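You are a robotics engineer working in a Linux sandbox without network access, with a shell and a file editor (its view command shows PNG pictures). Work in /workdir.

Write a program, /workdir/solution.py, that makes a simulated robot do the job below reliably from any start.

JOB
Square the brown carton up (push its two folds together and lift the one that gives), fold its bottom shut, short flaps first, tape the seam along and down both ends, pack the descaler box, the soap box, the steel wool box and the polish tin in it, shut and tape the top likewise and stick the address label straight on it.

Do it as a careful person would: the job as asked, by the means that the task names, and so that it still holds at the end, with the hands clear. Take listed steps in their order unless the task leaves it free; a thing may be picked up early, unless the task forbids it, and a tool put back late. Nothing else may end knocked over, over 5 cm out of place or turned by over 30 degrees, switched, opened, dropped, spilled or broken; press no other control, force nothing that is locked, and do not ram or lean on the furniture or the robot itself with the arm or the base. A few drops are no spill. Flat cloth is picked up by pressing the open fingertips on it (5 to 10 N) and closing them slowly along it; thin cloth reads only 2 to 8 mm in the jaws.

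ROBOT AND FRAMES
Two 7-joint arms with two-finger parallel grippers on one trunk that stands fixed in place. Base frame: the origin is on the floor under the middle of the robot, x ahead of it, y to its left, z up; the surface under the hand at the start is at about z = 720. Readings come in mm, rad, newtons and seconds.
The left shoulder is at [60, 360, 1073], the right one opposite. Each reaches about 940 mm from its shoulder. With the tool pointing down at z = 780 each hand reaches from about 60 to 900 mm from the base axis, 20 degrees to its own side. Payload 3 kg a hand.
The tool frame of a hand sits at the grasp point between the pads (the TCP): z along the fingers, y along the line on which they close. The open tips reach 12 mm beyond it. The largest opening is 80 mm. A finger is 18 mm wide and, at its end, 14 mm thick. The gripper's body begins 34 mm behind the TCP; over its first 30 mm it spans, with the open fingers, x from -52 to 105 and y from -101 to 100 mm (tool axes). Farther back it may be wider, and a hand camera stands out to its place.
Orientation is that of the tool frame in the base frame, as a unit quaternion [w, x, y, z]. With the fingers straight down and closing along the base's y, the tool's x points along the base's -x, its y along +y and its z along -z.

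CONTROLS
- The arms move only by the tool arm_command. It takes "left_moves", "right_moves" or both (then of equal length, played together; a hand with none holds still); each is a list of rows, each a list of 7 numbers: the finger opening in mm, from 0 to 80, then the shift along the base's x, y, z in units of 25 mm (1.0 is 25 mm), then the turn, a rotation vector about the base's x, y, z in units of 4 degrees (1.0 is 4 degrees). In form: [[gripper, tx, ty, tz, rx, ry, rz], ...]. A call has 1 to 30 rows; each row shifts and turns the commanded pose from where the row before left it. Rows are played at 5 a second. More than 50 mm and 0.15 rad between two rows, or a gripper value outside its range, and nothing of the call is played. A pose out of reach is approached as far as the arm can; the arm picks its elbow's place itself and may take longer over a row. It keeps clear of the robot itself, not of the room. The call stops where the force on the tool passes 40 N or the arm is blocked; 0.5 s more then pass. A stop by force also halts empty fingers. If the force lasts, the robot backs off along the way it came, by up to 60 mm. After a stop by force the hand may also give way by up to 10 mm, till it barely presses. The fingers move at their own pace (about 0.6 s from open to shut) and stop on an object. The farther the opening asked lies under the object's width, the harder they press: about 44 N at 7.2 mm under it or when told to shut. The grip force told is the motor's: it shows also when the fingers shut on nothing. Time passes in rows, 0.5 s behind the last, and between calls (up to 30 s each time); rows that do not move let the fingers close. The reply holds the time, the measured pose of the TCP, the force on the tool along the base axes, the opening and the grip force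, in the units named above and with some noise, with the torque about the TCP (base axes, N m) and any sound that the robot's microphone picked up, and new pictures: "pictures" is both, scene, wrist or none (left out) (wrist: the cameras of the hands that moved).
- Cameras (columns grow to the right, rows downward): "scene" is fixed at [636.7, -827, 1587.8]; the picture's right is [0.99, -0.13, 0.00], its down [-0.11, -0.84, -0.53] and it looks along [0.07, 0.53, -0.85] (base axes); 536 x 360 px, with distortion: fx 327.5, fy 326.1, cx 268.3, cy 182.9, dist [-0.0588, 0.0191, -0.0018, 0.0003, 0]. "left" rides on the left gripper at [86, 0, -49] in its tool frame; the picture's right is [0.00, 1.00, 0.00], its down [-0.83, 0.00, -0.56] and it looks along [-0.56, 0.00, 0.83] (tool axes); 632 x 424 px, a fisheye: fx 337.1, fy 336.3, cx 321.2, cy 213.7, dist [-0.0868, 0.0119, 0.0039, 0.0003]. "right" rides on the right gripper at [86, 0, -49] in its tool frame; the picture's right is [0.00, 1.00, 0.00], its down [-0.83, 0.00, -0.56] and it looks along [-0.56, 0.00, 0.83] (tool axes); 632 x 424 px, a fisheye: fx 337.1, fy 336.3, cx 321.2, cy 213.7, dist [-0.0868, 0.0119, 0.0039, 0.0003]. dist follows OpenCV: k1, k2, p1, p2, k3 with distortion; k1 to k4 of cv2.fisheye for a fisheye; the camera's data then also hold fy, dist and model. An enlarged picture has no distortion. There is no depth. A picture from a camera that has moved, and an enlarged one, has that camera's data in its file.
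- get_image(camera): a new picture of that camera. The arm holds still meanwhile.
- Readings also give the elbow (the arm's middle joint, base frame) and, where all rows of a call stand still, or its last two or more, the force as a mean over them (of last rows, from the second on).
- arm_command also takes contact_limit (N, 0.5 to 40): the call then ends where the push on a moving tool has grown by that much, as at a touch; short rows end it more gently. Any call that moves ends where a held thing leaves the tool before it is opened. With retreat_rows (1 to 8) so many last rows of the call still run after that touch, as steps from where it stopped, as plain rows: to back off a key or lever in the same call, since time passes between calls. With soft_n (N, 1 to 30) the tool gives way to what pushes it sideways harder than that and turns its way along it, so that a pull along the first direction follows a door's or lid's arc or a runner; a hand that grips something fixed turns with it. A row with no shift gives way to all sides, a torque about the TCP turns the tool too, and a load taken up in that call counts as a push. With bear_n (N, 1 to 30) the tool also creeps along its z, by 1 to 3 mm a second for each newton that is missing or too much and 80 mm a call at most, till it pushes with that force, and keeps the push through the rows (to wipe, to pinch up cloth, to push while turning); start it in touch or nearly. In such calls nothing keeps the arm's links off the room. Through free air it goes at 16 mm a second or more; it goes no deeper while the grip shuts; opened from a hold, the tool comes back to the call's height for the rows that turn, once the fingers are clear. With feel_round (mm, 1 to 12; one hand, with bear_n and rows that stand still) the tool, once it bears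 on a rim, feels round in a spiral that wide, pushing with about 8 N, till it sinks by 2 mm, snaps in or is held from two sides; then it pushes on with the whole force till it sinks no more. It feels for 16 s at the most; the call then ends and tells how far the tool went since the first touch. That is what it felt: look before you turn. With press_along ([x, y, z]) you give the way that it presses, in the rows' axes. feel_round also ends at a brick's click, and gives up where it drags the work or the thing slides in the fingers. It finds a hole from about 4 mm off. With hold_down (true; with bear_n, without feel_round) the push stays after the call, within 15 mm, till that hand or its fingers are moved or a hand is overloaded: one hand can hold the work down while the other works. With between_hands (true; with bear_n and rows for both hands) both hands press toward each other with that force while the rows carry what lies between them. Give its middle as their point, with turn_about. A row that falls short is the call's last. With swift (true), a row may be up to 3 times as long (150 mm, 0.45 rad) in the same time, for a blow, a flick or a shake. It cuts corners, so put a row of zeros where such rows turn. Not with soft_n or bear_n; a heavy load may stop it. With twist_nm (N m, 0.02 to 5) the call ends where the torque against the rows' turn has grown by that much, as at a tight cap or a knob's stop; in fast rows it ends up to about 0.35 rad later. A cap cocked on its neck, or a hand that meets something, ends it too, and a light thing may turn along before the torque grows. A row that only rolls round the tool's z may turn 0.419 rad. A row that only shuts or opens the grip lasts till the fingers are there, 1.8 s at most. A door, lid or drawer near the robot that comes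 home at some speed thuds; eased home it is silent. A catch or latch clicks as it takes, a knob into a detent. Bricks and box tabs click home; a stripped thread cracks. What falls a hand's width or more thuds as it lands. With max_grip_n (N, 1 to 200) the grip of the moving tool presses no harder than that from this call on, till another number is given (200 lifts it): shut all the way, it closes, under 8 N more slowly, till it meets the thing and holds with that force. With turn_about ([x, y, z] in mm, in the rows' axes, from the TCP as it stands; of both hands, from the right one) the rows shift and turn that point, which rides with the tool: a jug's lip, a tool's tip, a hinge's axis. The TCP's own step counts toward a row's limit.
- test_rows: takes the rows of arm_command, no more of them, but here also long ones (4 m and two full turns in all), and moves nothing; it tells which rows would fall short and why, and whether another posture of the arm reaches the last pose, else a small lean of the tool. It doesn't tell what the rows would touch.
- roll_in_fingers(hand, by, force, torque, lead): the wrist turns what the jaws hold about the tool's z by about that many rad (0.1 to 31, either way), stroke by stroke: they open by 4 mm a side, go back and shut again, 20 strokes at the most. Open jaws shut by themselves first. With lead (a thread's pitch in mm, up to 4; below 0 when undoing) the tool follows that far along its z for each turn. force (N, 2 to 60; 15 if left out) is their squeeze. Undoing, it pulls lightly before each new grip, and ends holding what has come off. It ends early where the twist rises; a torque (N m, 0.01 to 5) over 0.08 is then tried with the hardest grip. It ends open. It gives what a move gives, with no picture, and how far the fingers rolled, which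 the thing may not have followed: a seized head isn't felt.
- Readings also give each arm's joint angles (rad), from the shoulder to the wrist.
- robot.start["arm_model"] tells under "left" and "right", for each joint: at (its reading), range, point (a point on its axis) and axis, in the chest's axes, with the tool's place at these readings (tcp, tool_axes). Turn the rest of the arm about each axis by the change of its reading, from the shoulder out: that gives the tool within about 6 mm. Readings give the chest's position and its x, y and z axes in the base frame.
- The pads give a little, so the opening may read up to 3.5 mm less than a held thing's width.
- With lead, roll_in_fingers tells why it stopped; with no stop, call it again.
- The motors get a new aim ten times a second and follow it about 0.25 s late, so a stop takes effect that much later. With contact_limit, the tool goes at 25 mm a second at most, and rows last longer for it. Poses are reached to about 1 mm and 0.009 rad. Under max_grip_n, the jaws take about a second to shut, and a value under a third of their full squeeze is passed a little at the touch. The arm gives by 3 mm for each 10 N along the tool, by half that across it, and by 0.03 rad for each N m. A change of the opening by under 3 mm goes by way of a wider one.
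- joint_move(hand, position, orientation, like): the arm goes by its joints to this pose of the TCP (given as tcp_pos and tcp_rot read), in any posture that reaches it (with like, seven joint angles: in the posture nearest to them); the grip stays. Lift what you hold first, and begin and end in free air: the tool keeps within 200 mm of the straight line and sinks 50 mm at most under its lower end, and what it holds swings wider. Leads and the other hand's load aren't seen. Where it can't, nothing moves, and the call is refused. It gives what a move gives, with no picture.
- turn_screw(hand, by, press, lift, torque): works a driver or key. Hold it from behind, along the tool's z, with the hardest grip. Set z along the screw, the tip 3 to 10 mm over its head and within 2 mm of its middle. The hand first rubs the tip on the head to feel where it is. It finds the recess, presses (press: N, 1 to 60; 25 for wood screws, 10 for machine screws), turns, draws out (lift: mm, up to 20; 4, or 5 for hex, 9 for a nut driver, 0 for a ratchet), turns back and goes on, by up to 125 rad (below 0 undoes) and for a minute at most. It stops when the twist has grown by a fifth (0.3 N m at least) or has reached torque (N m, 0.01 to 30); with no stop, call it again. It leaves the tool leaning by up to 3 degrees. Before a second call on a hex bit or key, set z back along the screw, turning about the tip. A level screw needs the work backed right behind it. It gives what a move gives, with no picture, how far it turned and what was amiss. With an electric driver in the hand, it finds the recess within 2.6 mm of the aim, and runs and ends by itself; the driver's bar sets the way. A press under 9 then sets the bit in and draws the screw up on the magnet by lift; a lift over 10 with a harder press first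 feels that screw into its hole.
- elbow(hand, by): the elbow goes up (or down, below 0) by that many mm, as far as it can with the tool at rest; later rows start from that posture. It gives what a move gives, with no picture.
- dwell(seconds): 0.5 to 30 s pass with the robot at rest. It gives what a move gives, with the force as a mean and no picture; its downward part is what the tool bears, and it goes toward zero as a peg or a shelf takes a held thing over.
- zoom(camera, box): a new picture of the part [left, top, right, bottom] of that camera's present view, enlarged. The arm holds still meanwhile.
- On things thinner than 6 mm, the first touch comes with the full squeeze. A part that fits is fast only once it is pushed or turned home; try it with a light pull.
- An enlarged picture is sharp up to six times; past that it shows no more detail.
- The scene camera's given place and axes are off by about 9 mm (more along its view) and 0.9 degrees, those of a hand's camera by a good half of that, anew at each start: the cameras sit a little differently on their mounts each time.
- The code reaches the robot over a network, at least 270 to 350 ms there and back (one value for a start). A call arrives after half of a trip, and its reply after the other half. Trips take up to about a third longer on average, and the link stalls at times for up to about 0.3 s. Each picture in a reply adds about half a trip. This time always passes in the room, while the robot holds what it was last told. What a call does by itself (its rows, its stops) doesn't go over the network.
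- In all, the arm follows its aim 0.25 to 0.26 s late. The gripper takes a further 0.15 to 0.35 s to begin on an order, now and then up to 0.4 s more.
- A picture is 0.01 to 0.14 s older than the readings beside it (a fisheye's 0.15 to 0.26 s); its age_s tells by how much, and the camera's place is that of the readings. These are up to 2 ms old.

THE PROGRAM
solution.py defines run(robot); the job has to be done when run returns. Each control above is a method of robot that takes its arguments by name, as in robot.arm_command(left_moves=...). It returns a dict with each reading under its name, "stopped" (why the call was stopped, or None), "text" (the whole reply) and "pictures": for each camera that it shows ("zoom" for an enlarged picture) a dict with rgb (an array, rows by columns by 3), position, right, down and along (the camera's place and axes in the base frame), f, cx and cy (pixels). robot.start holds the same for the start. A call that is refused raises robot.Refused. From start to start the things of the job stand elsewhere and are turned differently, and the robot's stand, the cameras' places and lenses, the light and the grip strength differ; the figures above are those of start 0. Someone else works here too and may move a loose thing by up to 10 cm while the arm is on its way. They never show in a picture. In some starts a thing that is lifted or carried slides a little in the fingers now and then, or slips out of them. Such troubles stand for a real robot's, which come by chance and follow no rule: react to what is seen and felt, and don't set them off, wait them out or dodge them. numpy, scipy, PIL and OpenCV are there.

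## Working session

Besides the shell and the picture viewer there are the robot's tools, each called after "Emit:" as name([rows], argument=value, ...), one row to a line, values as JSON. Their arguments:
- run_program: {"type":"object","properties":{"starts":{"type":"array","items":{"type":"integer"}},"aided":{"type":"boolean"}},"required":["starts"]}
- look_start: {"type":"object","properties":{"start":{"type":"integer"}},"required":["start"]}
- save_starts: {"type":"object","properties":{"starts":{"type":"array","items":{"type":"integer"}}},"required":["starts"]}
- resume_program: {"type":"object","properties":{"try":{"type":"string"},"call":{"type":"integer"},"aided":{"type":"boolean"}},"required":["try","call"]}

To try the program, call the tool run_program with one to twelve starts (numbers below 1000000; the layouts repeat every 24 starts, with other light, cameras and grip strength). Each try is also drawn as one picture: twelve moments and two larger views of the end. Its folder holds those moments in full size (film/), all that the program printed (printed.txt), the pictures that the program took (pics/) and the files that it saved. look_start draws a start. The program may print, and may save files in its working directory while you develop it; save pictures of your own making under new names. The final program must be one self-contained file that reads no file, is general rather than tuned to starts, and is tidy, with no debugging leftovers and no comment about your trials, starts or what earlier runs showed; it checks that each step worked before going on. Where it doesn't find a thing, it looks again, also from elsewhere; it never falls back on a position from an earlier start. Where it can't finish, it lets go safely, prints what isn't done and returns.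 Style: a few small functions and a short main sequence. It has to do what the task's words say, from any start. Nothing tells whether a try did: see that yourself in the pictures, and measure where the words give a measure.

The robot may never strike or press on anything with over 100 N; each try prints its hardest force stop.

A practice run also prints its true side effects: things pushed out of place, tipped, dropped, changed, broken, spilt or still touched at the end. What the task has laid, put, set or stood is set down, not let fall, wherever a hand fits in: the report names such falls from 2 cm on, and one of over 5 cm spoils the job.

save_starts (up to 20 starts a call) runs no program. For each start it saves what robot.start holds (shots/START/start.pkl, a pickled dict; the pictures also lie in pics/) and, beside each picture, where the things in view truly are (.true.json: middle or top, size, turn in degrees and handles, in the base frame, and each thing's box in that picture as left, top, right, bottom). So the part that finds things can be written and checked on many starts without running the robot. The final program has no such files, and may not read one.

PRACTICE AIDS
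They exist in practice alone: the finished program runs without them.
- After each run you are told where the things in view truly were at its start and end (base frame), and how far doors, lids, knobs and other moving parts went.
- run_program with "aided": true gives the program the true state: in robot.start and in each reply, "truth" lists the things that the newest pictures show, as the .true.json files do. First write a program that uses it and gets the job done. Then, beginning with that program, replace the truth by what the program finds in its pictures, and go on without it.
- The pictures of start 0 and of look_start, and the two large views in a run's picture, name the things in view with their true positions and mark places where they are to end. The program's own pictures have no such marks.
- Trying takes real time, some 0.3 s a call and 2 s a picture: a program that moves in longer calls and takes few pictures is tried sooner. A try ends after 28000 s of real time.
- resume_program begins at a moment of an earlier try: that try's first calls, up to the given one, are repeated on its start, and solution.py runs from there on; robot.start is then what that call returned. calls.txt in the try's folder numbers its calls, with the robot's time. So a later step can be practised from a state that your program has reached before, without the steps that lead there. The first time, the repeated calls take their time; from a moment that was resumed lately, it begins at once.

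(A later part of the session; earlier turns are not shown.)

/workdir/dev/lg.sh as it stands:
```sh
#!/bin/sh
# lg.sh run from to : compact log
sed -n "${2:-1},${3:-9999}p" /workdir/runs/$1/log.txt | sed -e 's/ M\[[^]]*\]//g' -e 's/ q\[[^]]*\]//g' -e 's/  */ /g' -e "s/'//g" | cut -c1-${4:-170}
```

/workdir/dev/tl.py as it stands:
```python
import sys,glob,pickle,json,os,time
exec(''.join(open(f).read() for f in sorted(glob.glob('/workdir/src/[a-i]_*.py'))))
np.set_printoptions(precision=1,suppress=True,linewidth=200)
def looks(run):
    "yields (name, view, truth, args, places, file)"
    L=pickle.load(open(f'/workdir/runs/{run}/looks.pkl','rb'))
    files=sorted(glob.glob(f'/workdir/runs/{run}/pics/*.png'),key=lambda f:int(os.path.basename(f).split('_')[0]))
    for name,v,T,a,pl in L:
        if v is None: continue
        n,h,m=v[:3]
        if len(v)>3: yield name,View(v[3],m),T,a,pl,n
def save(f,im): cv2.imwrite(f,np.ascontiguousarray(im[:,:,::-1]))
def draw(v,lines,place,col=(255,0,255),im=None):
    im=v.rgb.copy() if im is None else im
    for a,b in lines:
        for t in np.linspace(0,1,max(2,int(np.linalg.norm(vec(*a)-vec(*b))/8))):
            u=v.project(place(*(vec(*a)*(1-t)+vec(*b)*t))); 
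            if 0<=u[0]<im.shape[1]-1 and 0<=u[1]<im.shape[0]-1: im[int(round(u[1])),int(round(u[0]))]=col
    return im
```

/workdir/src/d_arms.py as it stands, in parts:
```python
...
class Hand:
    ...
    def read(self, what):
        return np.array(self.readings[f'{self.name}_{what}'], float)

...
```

```bash
cd /workdir; for s in 9 4; do n=$(grep -n "===== [26]" runs/062_start$s/log.txt | tail -1 | cut -d: -f1); echo START $s; dev/lg.sh 062_start$s $n $((n+75)) 200; done
```

```text
START 9
===== 6 tape the top after call 406
407 950s take_gun/find_gun:514 r[619,-531,1074] F[0,1,0] g79.9 
 gun (728.0,-592.8/13.7 s0.71)
 ERR(1.0,0.2/0.7)
409 954s lay_tape/take_gun:910 r[690,-621,799] F[1,0,0] g56.0 
410 958s lay_tape/take_gun:911 r[690,-620,749] F[1,0,1] g56.0 
411 960s lay_tape/take_gun:911 r[690,-620,748] F[0,0,0] g21.9 
 gun in hand [35.8 38. ] [ 0.5 0.2 28.4]
413 962s lay_tape/take_gun:914 r[689,-620,763] F[0,0,-4] g21.9 
414 966s lay_tape/take_gun:915 r[690,-619,949] F[0,-1,-4] g21.9 
415 969s run_gun/tape_far_end:931 r[650,-495,1032] F[0,-1,-4] g21.9 
416 973s run_gun/tape_far_end:932 r[750,-318,1000] F[0,0,-4] g21.9 
 gun in hand [35.1 36.2] [ 0.2 -0.5 28.3]
418 975s run_gun/tape_far_end:934 r[800,-322,950] F[0,0,-4] g21.9 
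419 977s run_gun/tape_far_end:935 r[783,-320,951] F[2,0,-5] g21.9 touch TXT [heard: rip]
420 979s run_gun/tape_far_end:936 B r[782,-321,951] F[4,0,-4] g21.9 
421 981s run_gun/tape_far_end:937 B r[781,-320,1003] F[5,0,-3] g21.9 TXT [heard: snap, rip, rip]
422 984s run_gun/tape_far_end:939 r[700,-315,1020] F[0,1,4] g21.9 TXT [heard: rip]
423 986s run_gun/tape_far_end:940 B r[700,-315,1020] F[0,0,4] g21.9 
424 987s tape_seam/lay_tape:981 r[700,-315,1065] F[0,0,-5] g21.9 
425 990s tape_seam/lay_tape:982 r[441,-447,1060] F[1,0,-4] g21.9 TXT [heard: snap]
426 994s lay_tape/return_gun:920 r[688,-620,897] F[-1,0,-5] g21.9 
427 996s lay_tape/return_gun:921 r[689,-620,797] F[1,0,0] g0.0 STOP row 5 (right hand): the held thing left the tool; the commanded pose is now the measured 
428 998s back_off/withdraw:381 r[689,-620,798] F[0,1,-1] g11.9 
429 1000s back_off/withdraw:382 r[689,-620,843] F[-1,-1,-1] g11.9 
430 1001s back_off/withdraw:383 r[687,-621,1020] F[0,0,0] g11.9 
431 1003s lay_tape/back_off:387 J r[560,-620,1081] F[-1,0,0] g11.9 
 state False ([635.0, -227.0, 772.0], -3.0, 90) {frontT: 90, leftT: 93, backT: 90, rightT: 90, backwall: 92, frontB: 90} [(blue tape gun, [710.0, -641.0, 749.0], -2.0, 0)]
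433 1005s take_gun/find_gun:514 r[620,-534,1079] F[0,-1,0] g79.9 
 gun (711.4,-640.4/-1.6 s0.68)
 ERR(1.4,0.6/0.4)
435 1010s lay_tape/take_gun:910 r[667,-656,799] F[0,-1,1] g55.5 
436 1014s lay_tape/take_gun:911 r[668,-656,750] F[0,0,0] g55.5 
437 1016s lay_tape/take_gun:911 r[668,-655,750] F[1,-1,0] g21.7 
 gun in hand [38.8 39.1] [-1.3 -0.3 27. ]
439 1018s lay_tape/take_gun:914 r[667,-655,764] F[0,0,-5] g21.7 
440 1021s lay_tape/take_gun:915 r[668,-655,949] F[0,1,-4] g21.7 
441 1025s run_gun/tape_far_end:931 r[650,-496,1030] F[-1,0,-4] g21.7 
442 1027s run_gun/tape_far_end:932 r[750,-318,999] F[0,0,-4] g21.7 
 gun in hand [37.5 38.1] [-1.1 -0.2 27.3]
444 1030s run_gun/tape_far_end:934 r[800,-322,948] F[0,1,-4] g21.7 
445 1032s run_gun/tape_far_end:935 r[783,-320,950] F[2,-1,-4] g21.7 touch TXT [heard: rip]
446 1034s run_gun/tape_far_end:936 B r[783,-321,949] F[4,0,-4] g21.7 
447 1036s run_gun/tape_far_end:937 B r[782,-321,1002] F[4,0,-5] g21.7 TXT [heard: snap, rip]
448 1039s run_gun/tape_far_end:939 r[701,-316,1020] F[0,1,1] g21.7 TXT [heard: rip]
449 1040s run_gun/tape_far_end:940 B r[701,-316,1019] F[-1,1,8] g21.7 
450 1042s tape_seam/lay_tape:981 r[700,-316,1064] F[-1,0,-4] g21.7 
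451 1045s tape_seam/lay_tape:982 r[440,-446,1058] F[0,0,-4] g21.7 TXT [heard: snap]
452 1048s lay_tape/return_gun:920 r[689,-620,899] F[0,-1,-4] g21.7 
453 1050s lay_tape/return_gun:921 r[689,-620,798] F[1,-1,-5] g21.7 
454 1054s lay_tape/return_gun:922 r[689,-621,750] F[0,0,-3] g21.7 touch 
455 1056s lay_tape/return_gun:923 r[690,-621,750] F[0,0,0] g55.7 
456 1058s lay_tape/return_gun:924 r[688,-620,950] F[-1,0,0] g55.7 
 state False ([635.0, -227.0, 772.0], -3.0, 90) {frontT: 90, leftT: 93, backT: 90, backwall: 92, leftB: 90, frontB: 90} [(blue tape gun, [727.0, -595.0, 749.0], 13.0, 0)]
458 1061s take_gun/find_gun:514 r[619,-533,1080] F[0,0,0] g80.0 
 gun (727.4,-594.4/13.8 s0.70)
 ERR(0.4,0.6/0.8)
460 1064s lay_tape/take_gun:910 r[690,-623,798] F[0,0,-1] g56.1 
461 1067s lay_tape/take_gun:911 r[690,-621,749] F[0,0,0] g56.1 
462 1070s lay_tape/take_gun:911 r[690,-622,749] F[2,-1,1] g21.8 
 gun in hand [37.2 39.3] [-0.6 -0.3 28.4]
464 1072s lay_tape/take_gun:914 r[689,-622,763] F[1,0,-4] g21.8 
465 1075s lay_tape/take_gun:915 r[690,-621,949] F[0,0,-5] g21.8 
466 1078s run_gun/tape_far_end:931 r[649,-495,1031] F[0,0,-5] g21.8 
467 1081s run_gun/tape_far_end:932 r[749,-319,1000] F[0,1,-4] g21.8 
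 gun in hand [37. 37.4] [-0.6 0.7 28.7]
469 1083s run_gun/tape_far_end:934 r[800,-322,950] F[0,0,-5] g21.8 
470 1085s run_gun/tape_far_end:935 r[782,-321,950] F[2,1,-3] g21.8 touch TXT [heard: rip]
471 1087s run_gun/tape_far_end:936 B r[782,-321,950] F[4,1,-4] g21.8 
472 1090s run_gun/tape_far_end:937 B r[781,-321,1003] F[4,0,-4] g21.8 TXT [heard: snap, rip, rip]
473 1092s run_gun/tape_far_end:939 r[702,-315,1020] F[1,0,3] g21.8 TXT [heard: rip]
474 1094s run_gun/tape_far_end:940 B r[701,-315,1020] F[0,0,3] g21.8 
475 1095s tape_seam/lay_tape:981 r[700,-316,1065] F[0,0,-4] g21.8 
476 1098s tape_seam/lay_tape:982 r[440,-448,1058] F[0,0,-5] g21.8 TXT [heard: snap]
477 1102s lay_tape/return_gun:920 r[690,-618,897] F[0,0,-4] g21.8 
478 1104s lay_tape/return_gun:921 r[689,-618,798] F[-1,0,-4] g21.8 
START 4
===== 2 tape the bottom after call 119
120 326s take_gun/find_gun:514 r[620,-732,1073] F[0,1,1] g80.1 
 gun (730.4,-793.2/23.0 s0.69)
 no truth find_gun blue tape gun
122 329s lay_tape/take_gun:910 r[699,-827,795] F[1,0,0] g56.1 
123 332s lay_tape/take_gun:911 r[697,-826,749] F[0,0,-1] g56.1 
124 336s lay_tape/take_gun:911 r[697,-827,749] F[0,0,0] g22.1 
 gun in hand [39.8 35.8] [-2.8 0.1 28. ]
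126 338s lay_tape/take_gun:914 r[696,-828,763] F[0,0,-4] g22.1 
127 341s lay_tape/take_gun:915 r[697,-826,947] F[0,-1,-6] g22.1 
128 342s run_gun/tape_far_end:931 r[690,-791,966] F[0,0,-4] g21.8 TXT [right hand out of reach, approached as far as the arm can: row 2 (row 2: the arm is stretched; short by 7.0 mm and 0.035 rad)]
129 344s run_gun/tape_far_end:932 r[690,-771,971] F[0,-1,-5] g22.2 TXT [right hand out of reach, approached as far as the arm can: row 1 (row 1: the arm is stretched; short by 18.0 mm and 0.07 rad)]
 gun in hand [71.2 28.1] [-2.9 0.2 23.1]
131 346s run_gun/tape_far_end:934 r[690,-765,971] F[0,0,-5] g22.2 TXT [right hand out of reach, approached as far as the arm can: row 1 (row 1: the arm is stretched; short by 28.0 mm and 0.122 rad)]
132 348s run_gun/tape_far_end:935 r[665,-765,972] F[-1,0,-3] g22.2 
133 349s run_gun/tape_far_end:936 B r[659,-766,971] F[-1,0,-4] g22.2 
134 351s run_gun/tape_far_end:937 B r[648,-765,946] F[0,1,-5] g22.2 
135 353s run_gun/tape_far_end:939 r[681,-653,981] F[1,1,-4] g22.2 TXT [right hand out of reach, approached as far as the arm can: row 4 (row 4: the arm is stretched; short by 24.0 mm and 0.087 rad)]
136 355s run_gun/tape_far_end:940 B r[682,-654,965] F[0,0,-3] g22.2 
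137 356s tape_seam/lay_tape:981 r[681,-653,990] F[0,0,-5] g22.2 TXT [right hand out of reach, approached as far as the arm can: row 2 (row 2: the arm is stretched; short by 10.0 mm and 0.0 rad)]
138 360s tape_seam/lay_tape:982 r[438,-473,1145] F[0,2,-4] g22.2 
139 365s lay_tape/return_gun:920 r[699,-823,898] F[1,0,-4] g22.2 
140 367s lay_tape/return_gun:921 r[698,-824,796] F[0,1,-4] g22.2 
141 371s lay_tape/return_gun:922 r[697,-824,750] F[0,0,-2] g22.2 touch 
142 373s lay_tape/return_gun:923 r[698,-824,750] F[0,0,0] g56.1 
143 375s lay_tape/return_gun:924 r[697,-824,949] F[0,0,-1] g56.1 
 state False ([631.0, -398.0, 856.0], 3.0, 90) {leftB: 92, frontB: 90, backB: 89, rightB: 91, backwall: 92, backT: 4} [(blue tape gun, [723.0, -743.0, 967.0], 18.0, 17)]
145 378s take_gun/find_gun:514 r[620,-732,1080] F[1,0,1] g80.4 
 gun (730.4,-791.6/23.1 s0.69)
 no truth find_gun blue tape gun
147 381s lay_tape/take_gun:910 r[697,-824,799] F[-1,0,-1] g56.1 
148 384s lay_tape/take_gun:911 r[697,-825,749] F[1,0,0] g56.1 
149 387s lay_tape/take_gun:911 r[698,-825,749] F[0,0,0] g21.8 
 gun in hand [40. 35.8] [-2.7 0.4 28.3]
151 389s lay_tape/take_gun:914 r[697,-824,764] F[0,1,-4] g22.0 
152 392s lay_tape/take_gun:915 r[697,-823,948] F[1,0,-5] g22.0 
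153 394s run_gun/tape_far_end:931 r[689,-780,968] F[-1,0,-4] g22.0 TXT [right hand out of reach, approached as far as the arm can: row 3 (row 3: the arm is stretched; short by 23.0 mm and 0.122 rad)]
154 395s run_gun/tape_far_end:932 r[688,-757,973] F[-1,2,-4] g22.0 TXT [right hand out of reach, approached as far as the arm can: row 1 (row 1: the arm is stretched; short by 20.0 mm and 0.07 rad)]
 gun in hand [67.6 27.6] [-4.1 -0.5 23.7]
156 399s tape_seam/lay_tape:981 r[687,-757,993] F[1,0,-4] g22.0 
157 402s tape_seam/lay_tape:982 r[436,-476,1150] F[-1,0,-4] g22.0 
158 408s lay_tape/return_gun:920 r[700,-825,896] F[0,0,-4] g22.0 
159 410s lay_tape/return_gun:921 r[699,-825,796] F[0,1,-5] g22.0 
160 414s lay_tape/return_gun:922 r[699,-826,749] F[0,2,0] g22.0 touch 
161 416s lay_tape/return_gun:923 r[699,-826,749] F[0,0,-1] g56.3 
162 418s lay_tape/return_gun:924 r[698,-825,947] F[0,0,0] g56.3 
 state False ([631.0, -398.0, 856.0], 3.0, 90) {leftB: 92, frontB: 90, backB: 89, rightB: 91, backwall: 92, backT: 4} [(blue tape gun, [721.0, -731.0, 969.0], 17.0, 20)]
164 420s take_gun/find_gun:514 r[621,-732,1078] F[0,0,-1] g79.8 
 gun (731.4,-792.6/23.2 s0.69)
 no truth find_gun blue tape gun
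166 424s lay_tape/take_gun:910 r[698,-825,800] F[0,0,1] g56.3 
167 427s lay_tape/take_gun:911 r[697,-826,750] F[0,0,0] g56.3 
168 430s lay_tape/take_gun:911 r[697,-826,749] F[1,-1,0] g22.0 
 gun in hand [39.6 35.8] [-0.5 0.7 28.1]
170 432s lay_tape/take_gun:914 r[697,-826,764] F[1,0,-4] g21.9 
171 435s lay_tape/take_gun:915 r[698,-825,949] F[-1,0,-4] g21.9 
172 436s run_gun/tape_far_end:931 r[691,-787,966] F[1,0,-4] g21.8 TXT [right hand out of reach, approached as far as the arm can: row 2 (row 2: the arm is stretched; short by 4.0 mm and 0.017 rad)]
173 438s run_gun/tape_far_end:932 r[690,-768,972] F[0,0,-4] g21.8 TXT [right hand out of reach, approached as far as the arm can: row 1 (row 1: the arm is stretched; short by 18.0 mm and 0.07 rad)]
 gun in hand [14.3 10.7] [-3.1 0.6 14.3]
175 441s tape_seam/lay_tape:981 r[688,-766,989] F[-1,0,-4] g21.8 
176 444s tape_seam/lay_tape:982 r[438,-471,1150] F[0,0,-4] g22.4 
177 450s lay_tape/return_gun:920 r[694,-827,896] F[-1,0,-4] g22.4 
178 452s lay_tape/return_gun:921 r[695,-828,795] F[0,-1,-1] g22.4 
179 455s lay_tape/return_gun:922 r[697,-827,749] F[-1,0,-1] g22.4 touch 
180 458s lay_tape/return_gun:923 r[696,-827,749] F[0,0,0] g55.8 
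181 460s lay_tape/return_gun:924 r[694,-826,950] F[0,1,0] g55.8 
 state False ([632.0, -398.0, 856.0], 3.0, 90) {leftB: 92, frontB: 90, backB: 88, rightB: 91, backwall: 92, backT: 3} [(blue tape gun, [722.0, -738.0, 959.0], 20.0, 26)]
183 462s take_gun/find_gun:514 r[618,-733,1080] F[-1,0,0] g79.8 
 gun (731.6,-792.6/23.6 s0.69)
 no truth find_gun blue tape gun
185 466s lay_tape/take_gun:910 r[699,-827,798] F[0,0,0] g55.9 
186 469s lay_tape/take_gun:911 r[700,-824,748] F[-1,0,1] g55.9 
187 472s lay_tape/take_gun:911 r[700,-824,748] F[1,1,0] g22.1 
 gun in hand [40.3 36. ] [-4.7 0.3 29.1]
189 474s lay_tape/take_gun:914 r[699,-824,763] F[0,0,-4] g22.1 
190 477s lay_tape/take_gun:915 r[699,-826,948] F[1,0,-4] g22.1 
```

```bash
cd /workdir && for s in 9 3 12; do echo START $s; grep -E "=====|heard|STOP|gun in hand|reach" runs/062_start$s/log.txt | sed -e 's/ M\[[^]]*\]//g' -e 's/ q\[[^]]*\]//g' -e 's/  */ /g' -e "s/'//g" | cut -c1-190 | head -42; done; grep -n "heard" runs/050*/printed.txt | head -20; cat dev/tape_top.py | head -70
```

```text
START 9
===== 0 square the carton up after call 19
===== 1 fold the bottom shut after call 65
96 259s level_short/crease_short:770 r[540,-344,875] F[1,-1,0] g21.9 STOP row 6 (right hand): the held thing left the tool; the commanded pose is now the measured 
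===== 2 tape the bottom after call 116
 gun in hand [36.6 38.1] [-0.6 0.2 29.6]
 gun in hand [35.7 36.1] [-0.8 0.5 29.2]
131 339s run_gun/tape_far_end:937 B r[790,-304,1088] F[5,0,-4] g21.9 TXT [heard: rip, rip]
132 341s run_gun/tape_far_end:939 r[709,-308,1104] F[0,1,3] g21.9 TXT [heard: rip]
138 357s lay_tape/run_gun:967 B r[499,-319,1104] F[1,0,4] g21.9 TXT [heard: rip, rip, rip, rip, rip]
142 366s run_gun/tape_near_end:951 B r[358,-325,1005] F[-4,0,-4] g21.9 TXT [heard: rip]
143 369s run_gun/tape_near_end:952 B r[359,-325,957] F[-4,1,-4] g21.9 TXT [heard: rip]
144 372s run_gun/tape_near_end:954 r[422,-322,1012] F[-8,-1,0] g21.9 TXT [heard: snap]
===== 3 turn the carton over after call 159
===== 4 pack the goods after call 181
211 532s pack/carry_in:1235 r[722,47,991] F[0,0,0] g1.9 STOP row 6 (right hand): the held thing left the tool; the commanded pose is now the measured TXT [heard: thud]
224 555s pack/carry_in:1235 r[724,44,991] F[0,0,1] g9.2 STOP row 6 (right hand): the held thing left the tool; the commanded pose is now the measured TXT [heard: thud]
328 766s lower_in/find_open:714 r[637,-297,1068] F[-1,-1,0] g5.8 STOP row 13 (right hand): the held thing left the tool; the commanded pose is now the measured 
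===== 5 fold the top shut after call 361
===== 6 tape the top after call 406
 gun in hand [35.8 38. ] [ 0.5 0.2 28.4]
 gun in hand [35.1 36.2] [ 0.2 -0.5 28.3]
419 977s run_gun/tape_far_end:935 r[783,-320,951] F[2,0,-5] g21.9 touch TXT [heard: rip]
421 981s run_gun/tape_far_end:937 B r[781,-320,1003] F[5,0,-3] g21.9 TXT [heard: snap, rip, rip]
422 984s run_gun/tape_far_end:939 r[700,-315,1020] F[0,1,4] g21.9 TXT [heard: rip]
425 990s tape_seam/lay_tape:982 r[441,-447,1060] F[1,0,-4] g21.9 TXT [heard: snap]
427 996s lay_tape/return_gun:921 r[689,-620,797] F[1,0,0] g0.0 STOP row 5 (right hand): the held thing left the tool; the commanded pose is now the measured 
 gun in hand [38.8 39.1] [-1.3 -0.3 27. ]
 gun in hand [37.5 38.1] [-1.1 -0.2 27.3]
445 1032s run_gun/tape_far_end:935 r[783,-320,950] F[2,-1,-4] g21.7 touch TXT [heard: rip]
447 1036s run_gun/tape_far_end:937 B r[782,-321,1002] F[4,0,-5] g21.7 TXT [heard: snap, rip]
448 1039s run_gun/tape_far_end:939 r[701,-316,1020] F[0,1,1] g21.7 TXT [heard: rip]
451 1045s tape_seam/lay_tape:982 r[440,-446,1058] F[0,0,-4] g21.7 TXT [heard: snap]
 gun in hand [37.2 39.3] [-0.6 -0.3 28.4]
 gun in hand [37. 37.4] [-0.6 0.7 28.7]
470 1085s run_gun/tape_far_end:935 r[782,-321,950] F[2,1,-3] g21.8 touch TXT [heard: rip]
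472 1090s run_gun/tape_far_end:937 B r[781,-321,1003] F[4,0,-4] g21.8 TXT [heard: snap, rip, rip]
473 1092s run_gun/tape_far_end:939 r[702,-315,1020] F[1,0,3] g21.8 TXT [heard: rip]
476 1098s tape_seam/lay_tape:982 r[440,-448,1058] F[0,0,-5] g21.8 TXT [heard: snap]
 gun in hand [35.8 38. ] [-1. 0. 28.8]
 gun in hand [35.5 36.2] [-1.2 0.3 28.8]
495 1138s run_gun/tape_far_end:935 r[782,-321,950] F[1,0,-4] g22.0 touch TXT [heard: rip]
497 1142s run_gun/tape_far_end:937 B r[780,-322,1003] F[5,0,-4] g22.0 TXT [heard: snap, rip, rip]
START 3
===== 0 square the carton up after call 19
===== 1 fold the bottom shut after call 79
93 254s level_short/crease_short:770 r[751,-339,875] F[0,0,2] g20.8 STOP row 6 (right hand): the held thing left the tool; the commanded pose is now the measured 
110 293s level_short/crease_short:769 r[547,-343,875] F[1,0,0] g49.8 STOP row 6 (right hand): the held thing left the tool; the commanded pose is now the measured 
===== 2 tape the bottom after call 131
 gun in hand [34.2 35.7] [ 1.4 0. 29.1]
 gun in hand [32.6 33.6] [ 1.2 -0.2 29. ]
146 375s run_gun/tape_far_end:937 B r[778,-302,1087] F[4,0,-5] g22.0 TXT [heard: rip, rip]
147 378s run_gun/tape_far_end:939 r[700,-306,1107] F[1,0,4] g22.0 TXT [heard: rip]
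153 394s lay_tape/run_gun:967 B r[489,-316,1106] F[1,0,4] g22.0 TXT [heard: rip, rip, rip, rip, rip, rip]
157 404s run_gun/tape_near_end:951 B r[346,-322,1006] F[-3,0,-4] g21.6 TXT [heard: rip]
158 406s run_gun/tape_near_end:952 B r[348,-322,958] F[-4,0,-4] g22.3 TXT [heard: rip]
159 410s run_gun/tape_near_end:954 r[410,-319,1012] F[-8,-1,0] g22.3 TXT [heard: snap]
===== 3 turn the carton over after call 174
===== 4 pack the goods after call 196
===== 5 fold the top shut after call 305
319 776s level_short/crease_short:770 r[515,-336,790] F[-3,1,0] g20.4 STOP row 6 (right hand): the held thing left the tool; the commanded pose is now the measured 
===== 6 tape the top after call 351
 gun in hand [39.4 36. ] [ 0.3 0.1 29.1]
 gun in hand [33.3 34.4] [ 0.9 0.4 28.5]
364 883s run_gun/tape_far_end:935 r[780,-320,949] F[3,0,-4] g21.8 touch TXT [heard: rip]
366 887s run_gun/tape_far_end:937 B r[779,-320,1002] F[4,0,-4] g21.9 TXT [heard: snap, rip, rip]
367 890s run_gun/tape_far_end:939 r[698,-314,1020] F[1,0,2] g22.5 TXT [heard: rip]
370 896s tape_seam/lay_tape:982 r[436,-450,1060] F[0,0,-5] g21.9 TXT [heard: snap]
 gun in hand [35.2 37. ] [-0.1 0.1 27.7]
 gun in hand [34.6 35.3] [-0.3 0.3 27.7]
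389 938s run_gun/tape_far_end:935 r[781,-320,952] F[3,0,-3] g21.9 touch TXT [heard: rip]
391 942s run_gun/tape_far_end:937 B r[779,-319,1003] F[5,0,-4] g21.8 TXT [heard: snap, rip]
392 944s run_gun/tape_far_end:939 r[698,-315,1020] F[0,1,3] g21.8 TXT [heard: rip]
395 951s tape_seam/lay_tape:982 r[438,-450,1058] F[0,0,-5] g22.1 TXT [heard: snap]
 gun in hand [36.9 36.3] [ 0.2 0.3 28.6]
 gun in hand [33.9 34.8] [ 0.6 0.3 28.8]
414 992s run_gun/tape_far_end:935 r[779,-320,948] F[2,1,-4] g22.0 touch TXT [heard: rip]
416 997s run_gun/tape_far_end:937 B r[778,-320,1004] F[4,0,-4] g22.2 TXT [heard: snap, rip, rip]
417 999s run_gun/tape_far_end:939 r[698,-314,1020] F[1,-1,4] g22.3 TXT [heard: rip]
420 1006s tape_seam/lay_tape:982 r[436,-450,1059] F[0,-1,-4] g21.9 TXT [heard: snap]
 gun in hand [34.4 36.6] [ 1.7 0. 28.2]
 gun in hand [33.9 34.8] [ 1.6 0.1 27.7]
439 1047s run_gun/tape_far_end:935 r[779,-320,950] F[2,0,-4] g22.0 touch TXT [heard: rip]
441 1052s run_gun/tape_far_end:937 B r[778,-319,1002] F[4,0,-4] g22.3 TXT [heard: snap, rip]
442 1054s run_gun/tape_far_end:939 r[698,-315,1021] F[1,0,4] g22.3 TXT [heard: rip]
445 1060s tape_seam/lay_tape:982 r[437,-450,1059] F[0,0,-4] g21.8 TXT [heard: snap]
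START 12
===== 0 square the carton up after call 19
===== 1 fold the bottom shut after call 66
===== 2 tape the bottom after call 116
 gun in hand [29.2 29.8] [ 0.1 0.4 29.3]
 gun in hand [28.6 28.3] [ 0.6 0.3 29. ]
131 349s run_gun/tape_far_end:937 B r[783,-307,1087] F[5,0,-4] g21.8 TXT [heard: rip, rip]
132 351s run_gun/tape_far_end:939 r[703,-309,1106] F[0,0,2] g21.8 TXT [heard: rip]
138 368s lay_tape/run_gun:967 B r[493,-318,1105] F[1,0,4] g21.8 TXT [heard: rip, rip, rip, rip, rip, rip]
142 377s run_gun/tape_near_end:951 B r[349,-322,1005] F[-4,0,-4] g21.8 TXT [heard: rip]
143 380s run_gun/tape_near_end:952 B r[350,-321,958] F[-4,0,-3] g21.8 TXT [heard: rip]
144 383s run_gun/tape_near_end:954 r[412,-320,1012] F[-8,0,-2] g21.8 TXT [heard: snap]
===== 3 turn the carton over after call 159
===== 4 pack the goods after call 181
211 547s pack/carry_in:1235 r[610,31,991] F[0,-1,0] g11.6 STOP row 6 (right hand): the held thing left the tool; the commanded pose is now the measured TXT [heard: thud]
===== 5 fold the top shut after call 294
307 761s level_short/crease_short:769 r[526,-334,792] F[0,0,0] g50.1 STOP row 6 (right hand): the held thing left the tool; the commanded pose is now the measured 
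===== 6 tape the top after call 340
 gun in hand [28.7 29.1] [ 0.1 0.1 29. ]
 gun in hand [23.3 25.2] [ 0.1 -0.3 26.7]
353 870s run_gun/tape_far_end:935 r[781,-325,951] F[2,0,-4] g21.9 touch TXT [heard: rip]
355 875s run_gun/tape_far_end:937 B r[779,-325,1003] F[4,-1,-5] g21.9 TXT [heard: snap, rip, rip]
356 877s run_gun/tape_far_end:939 r[698,-318,1020] F[0,0,3] g21.9 TXT [heard: rip]
359 884s tape_seam/lay_tape:982 r[437,-448,1059] F[-1,0,-5] g21.9 TXT [heard: snap]
 gun in hand [30.1 29.3] [-1.5 0.4 28.9]
373 913s lay_tape/take_gun:915 r[677,-704,887] F[0,-1,2] g0.1 STOP row 8 (right hand): the held thing left the tool; the commanded pose is now the measured 
 gun in hand [30.7 30. ] [-0.3 0.3 27.5]
 gun in hand [30. 30.2] [-0.3 0. 27.9]
391 948s run_gun/tape_far_end:935 r[782,-324,951] F[1,0,-4] g21.7 touch TXT [heard: rip]
393 953s run_gun/tape_far_end:937 B r[780,-324,1002] F[6,0,-5] g21.7 TXT [heard: snap, rip, rip]
394 955s run_gun/tape_far_end:939 r[698,-319,1020] F[0,0,2] g21.7 TXT [heard: rip]
397 962s tape_seam/lay_tape:982 r[437,-447,1058] F[0,0,-4] g21.7 TXT [heard: snap]
 gun in hand [29.6 28.8] [ 0.6 0.1 28.9]
 gun in hand [29. 29.] [ 0.3 -0.2 29.2]
416 1003s run_gun/tape_far_end:935 r[782,-325,951] F[1,0,-4] g21.7 touch TXT [heard: rip]
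418 1007s run_gun/tape_far_end:937 B r[780,-325,1002] F[5,0,-6] g21.7 TXT [heard: snap, rip, rip]
419 1010s run_gun/tape_far_end:939 r[698,-317,1021] F[0,1,5] g21.7 TXT [heard: rip]
422 1016s tape_seam/lay_tape:982 r[439,-447,1060] F[1,0,-4] g21.7 TXT [heard: snap]
6:  TXT 5 ['heard: snap, rip, rip']
9:  TXT 7 ['heard: rip']
17:  TXT 16 ['heard: rip, rip, rip, rip, rip, rip']
26:  TXT 24 ['heard: rip']
29:  TXT 26 ['heard: rip, snap, rip']
33:  TXT 28 ['heard: rip, snap']
36:  TXT 34 ['heard: thud']
def run(robot):
    b=Bot(robot); h=Rr; b.grip[L]=0; b.grip[h]=0; d=0
    B=Box((639.5,-333),-2,818)
    b.move(h,bear_n=14,press_along=[0,0,-1],hold_down=True,tail=6)
    b.by(L,(0,0,22),tail=1); b.by(L,B.R@A(0,-31,0),step=20); b.by(L,(0,0,-25),contact_limit=4); b.move(L,bear_n=16,press_along=[0,0,-1],hold_down=True,tail=6); b.show('held',q=1); ang(b)
    b.by(h,(0,-10,30)); b.by(h,(0,-120,80)); ang(b)
    Rg=rot(Z,10); p0=A(737,-662,751)+Rg@GRIP; R0=Rg@DOWN
    b.move(h,p0+A(0,0,150),R0,50); b.move(h,p0,R0); b.move(h,g=0,tail=6,max_grip_n=200); b.show('grip',[h]); b.by(h,(0,0,200))
    def G(x,z,psi):
        Rw=B.R@rot(Y,psi)@rot(X,90); return B(x,0,z)+Rw@(GRIP-ROLLER+A(0,0,2)),Rw@rot(Y,-d)@DOWN,0
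    def where(tag):
        Rw=b.R(h)@DOWN.T@rot(Y,d); P=B.R.T@(b.pos(h)-Rw@(GRIP-ROLLER+A(0,0,2))-B.c); print(tag,b.n,'roller',P,'F',b.F(h),'M',round(b.M(h)[1],2),'FL',b.F(L)); return P
    def snap(x):
        pic=b.img('scene'); u,v=proj(pic,B(x,0,0)); b.zoom('scene',(u-70,v-55,u+70,v+55))
    p,R,_=G(170,50,50); b.move(h,p+A(-60,-180,0),R)
    b.follow({h:[G(170,50,50),G(165,0,65),G(150,-55,85)]},tail=2); where('far')
    b.move(h,*G(125,-55,85),contact_limit=4); x=where('touch')[0]
    b.move(h,bear_n=5,press_along=[-1,0,0],hold_down=True,tail=3); x=where('bear')[0]
    b.move(h,*G(x,-2,85),step=6,bear_n=5,press_along=[-1,0,0],hold_down=True); x=where('up')[0]; dx=x-135.25
    b.follow({h:[G(121+(dx+14)*np.cos(np.radians(a)),3+14*np.sin(np.radians(a)),85-a/6) for a in range(15,91,15)]+[G(108,17,68)]},tail=2); where('corner')
    b.move(h,bear_n=8,press_along=[0,0,-1],hold_down=True,tail=4); x=where('bear')[0]
    b.by(L,(0,0,22),tail=2); b.by(L,B.R@A(0,72,0),step=20); b.by(L,(0,0,-25),contact_limit=4); b.move(L,bear_n=16,press_along=[0,0,-1],hold_down=True,tail=6); where('left')
    b.by(h,B.R@A(-109-x,0,0),step=8,bear_n=8,press_along=[0,0,-1],hold_down=True); x,_,z=where('top')
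    b.follow({h:[G(x,z,psi) for psi in range(64,39,-4)]},tail=1); where('turned')
    b.move(h,bear_n=6,press_along=[0,0,-1],hold_down=True,tail=6); z=where('bear')[2]
    b.follow({h:[G(-121-13*np.sin(np.radians(a)),z-14+13*np.cos(np.radians(a)),40-a/6) for a in range(0,91,15)]+[G(-134,z-22,25)]},tail=2); P=where('corner')
    b.move(h,bear_n=5,press_along=[1,0,0],hold_down=True,tail=6); P=where('bear')
    b.by(h,(0,0,-58-P[2]),step=6,bear_n=5,press_along=[1,0,0],hold_down=True); P=where('down'); b.show('q',[h],1)
    r=b.follow({h:[G(P[0],-58,psi) for psi in range(28,53,3)]},tail=2); where('cut')
    b.move(h,*G(P[0]-30,-50,55))
    b.move(h,*G(-170,60,50)); p,R,_=G(-100,80,50); b.move(h,p+A(0,-150,0),R); 
    b.move(h,p0+A(0,0,150),R0); b.by(h,(0,0,-135)); b.by(h,(0,0,-25),contact_limit=4); b.show('down',[h])
    b.move(h,g=50,tail=3); b.by(h,(0,0,200)); ang(b)
    b.by(L,(0,0,30)); b.by(L,(0,150,200)); snap(0); ang(b)
    b.jmove(L,(640,60,1050),DOWN,like=[0.436,0.442,0.07,1.602,-0.033,1.098,0.513])
    b.look(L,(860,25,790),A(.35,0,-1),230,x=X); b.img(L); print([t for n,t in truth(b.last).items() if 'label' in n])
    b.look(L,(850,25,790),A(1,0,-.7),220,x=Z); b.img(L); b.show('l',[L],1)
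```

View /workdir/runs/062_start3/film.png

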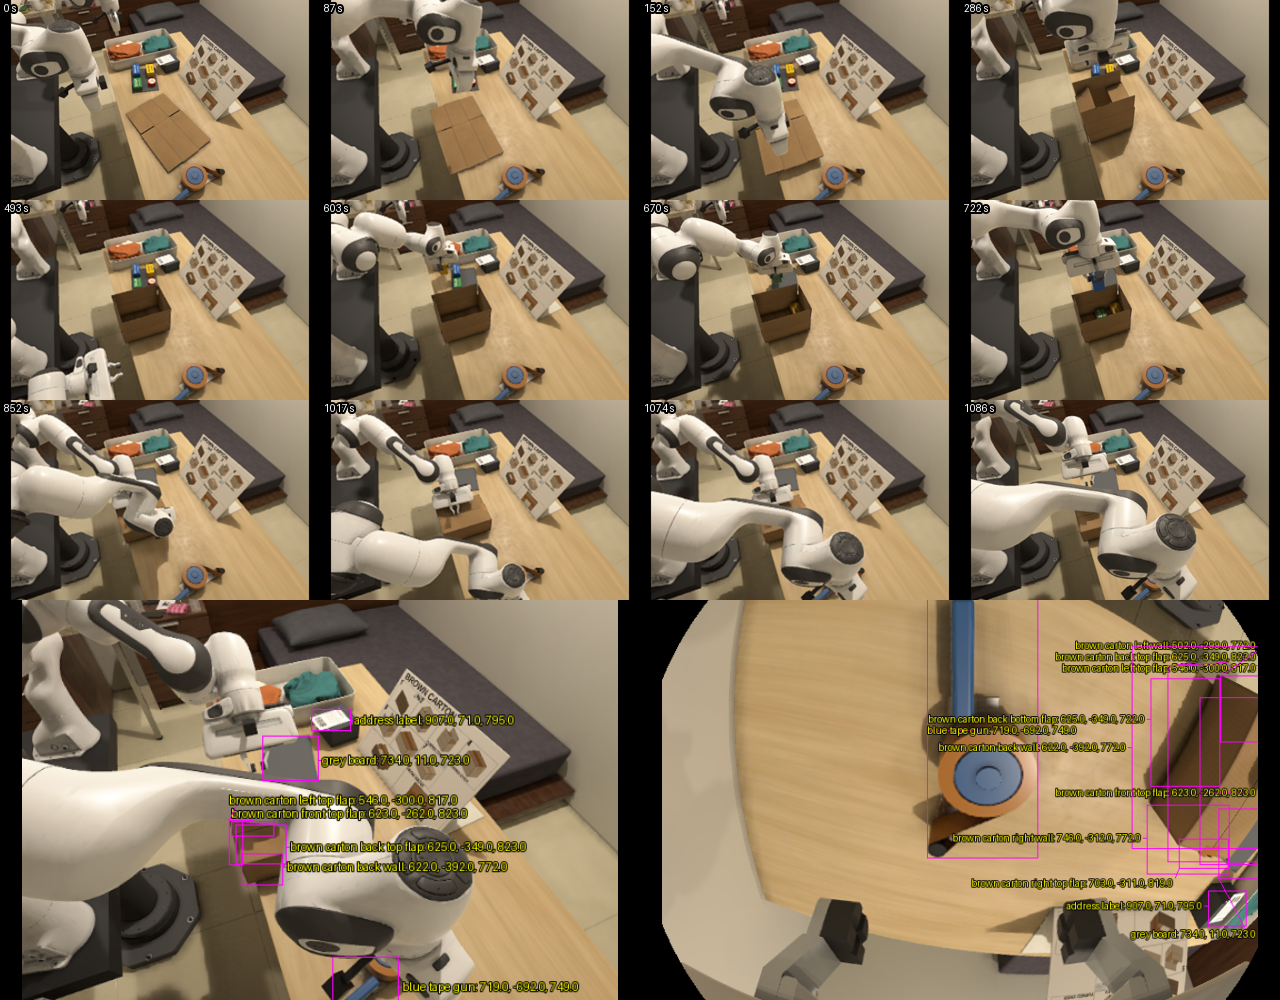

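```bash
cd /workdir && cat runs/050*/printed.txt | cut -c1-150 | head -40; ls runs/050*/pics runs/062_start3/film; ls runs/062_start3/pics | tail -32 | tr '\n' ' '
```

```text
  STOP 1 touch
touch 1 roller [136.   -0.9 -53.6] F [ 1.8 -0.6 -4.5] M -0.08 FL [-4.8 -0.5 16.6]
      inhand [-1.7 -0.1 -2.5]
bear 3 roller [136.2  -0.3 -53.8] F [ 4.1 -0.8 -4.8] M -0.53 FL [-5.6 -0.7 15.8]
      inhand [-1.8  0.2 -3.1]
  TXT 5 ['heard: snap, rip, rip']
up 5 roller [135.6   0.   -2.9] F [ 4.8 -0.2 -5. ] M -0.87 FL [-4.6 -1.1 17.1]
      inhand [-1.   0.8 -2.7]
  TXT 7 ['heard: rip']
corner 7 roller [100.9  -1.4  19.3] F [0.1 0.3 0.4] M -0.03 FL [-5.6 -0.6 16.4]
      inhand [-1.2  1.2 -2.5]
bear 9 roller [101.2  -1.7  17. ] F [-0.4  1.1  1.8] M 0.05 FL [-4.3 -0.4 15.6]
      inhand [-1.6  0.7 -3. ]
  STOP 13 touch
left 14 roller [101.7  -1.4  16.8] F [-0.2 -0.9  2.6] M -0.12 FL [-2.5  2.  15.9]
      inhand [-0.8  0.7 -2.6]
  TXT 16 ['heard: rip, rip, rip, rip, rip, rip']
top 16 roller [-107.4   -3.    16.6] F [0.5 1.  4.5] M -0.31 FL [-2.   2.7 15.4]
      inhand [-1.3 -0.1 -2.8]
turned 18 roller [-105.5    0.5   16.8] F [0.8 0.8 1.6] M -0.54 FL [-2.5  0.7 15.7]
      inhand [-1.1  0.3 -3.3]
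bear 20 roller [-105.6    0.8   16.9] F [ 0.1 -0.1  0.5] M -0.33 FL [-2.   2.3 15.7]
      inhand [-1.8  0.7 -3.3]
corner 22 roller [-136.5    2.    -9.5] F [-0.5 -0.2 -3.1] M 0.32 FL [-3.3  1.9 15.8]
      inhand [-0.9  0.4 -2.8]
  TXT 24 ['heard: rip']
bear 24 roller [-133.8    2.3  -10.7] F [-4.1 -0.6 -3.3] M 0.81 FL [-1.8  1.  16.7]
      inhand [-1.1 -0.2 -2.4]
  TXT 26 ['heard: rip, snap, rip']
down 26 roller [-134.     2.7  -58.7] F [-5.7 -0.1 -3.3] M 0.86 FL [-3.1  2.  15.3]
      inhand [-0.6  0.7 -2.4]
[27] q r [ 348.1 -319.9  876.3] F [-5.7 -0.1 -3.3] M [0.02, 0.86, 0.07] g 22.1 q [-0.74, 0.39, 0.17, 2.66, 1.04, 1.57, -0.98]
  TXT 28 ['heard: rip, snap']
cut 28 roller [-135.2   -0.2  -57.7] F [-11.2  -0.8   1.1] M 1.03 FL [ 0.1 -0.5 16.3]
      inhand [-1.3 -0.3 -3.5]
  TXT 34 ['heard: thud']
  STOP 35 stopped in row 1 (right hand): the force on the tool passed its limit at 44 N (the readings are from after the
[35] down r [ 697.  -690.2  784.8] F [-1.   0.7  4.4] M [0.02, -0.04, 0.01] g 4.0
   T ([643.0, -246.0, 772.0], -2.0, 90) {'frontT': 90, 'leftT': 92, 'leftwall': 88, 'backT': 90, 'rightT': 90, 'backwall': 92, 'rightwall': 88}
   T ([643.0, -246.0, 772.0], -2.0, 90) {'frontT': 90, 'leftT': 92, 'backwall': 92, 'backT': 90, 'rightT': 90, 'leftwall': 88, 'rightwall': 88}
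runs/050_start21/pics:
400_scene.json
400_scene.png
402_right.json
402_right.png
404_right.json
404_right.png
406_right.json
406_right.png
408_right.json
408_right.png
410_right.json
410_right.png
415_right.json
415_right.png
417_right.json
417_right.png
419_right.json
419_right.png
421_right.json
421_right.png
424_right.json
424_right.png
426_right.json
426_right.png
428_right.json
428_right.png
430_right.json
430_right.png
439_scene.json
439_scene.png
442_scene.json
442_scene.png
443_zoom.json
443_zoom.png
444_scene.json
444_scene.png
447_right.json
447_right.png

runs/062_start3/film:
00_0s.png
01_87s.png
02_152s.png
03_286s.png
04_493s.png
05_603s.png
06_670s.png
07_722s.png
08_852s.png
09_1017s.png
10_1074s.png
11_1086s.png
394_right.json 394_right.png 399_right.json 399_right.png 414_scene.json 414_scene.png 416_right.json 416_right.png 420_right.json 420_right.png 425_right.json 425_right.png 440_scene.json 440_scene.png 442_right.json 442_right.png 446_right.json 446_right.png 451_right.json 451_right.png 466_scene.json 466_scene.png 468_right.json 468_right.png 472_right.json 472_right.png 477_right.json 477_right.png 492_scene.json 492_scene.png 499_scene.json 499_scene.png 
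```

```bash
cd /workdir && python3 - <<'E'
exec(open('/workdir/dev/tl.py').read())
from PIL import Image
ims=[]
for r in ('062_start3','062_start12'):
    for name,v,T,a,pl,n in looks(r):
        if name=='find_shut': ims.append(v.rgb); print(r,n)
z=cv2.resize(np.array(Image.open('runs/050_start21/pics/443_zoom.png').convert('RGB')),(632,424)); ims.append(z)
f=cv2.resize(np.array(Image.open('runs/062_start3/film/04_493s.png').convert('RGB'))[120:260,200:400],(632,424),interpolation=cv2.INTER_CUBIC); ims.append(f)
save('view/h.png',np.vstack([np.hstack(ims[:2]),np.hstack(ims[2:4])]))
E
```

```text
062_start3 173
062_start12 158
```

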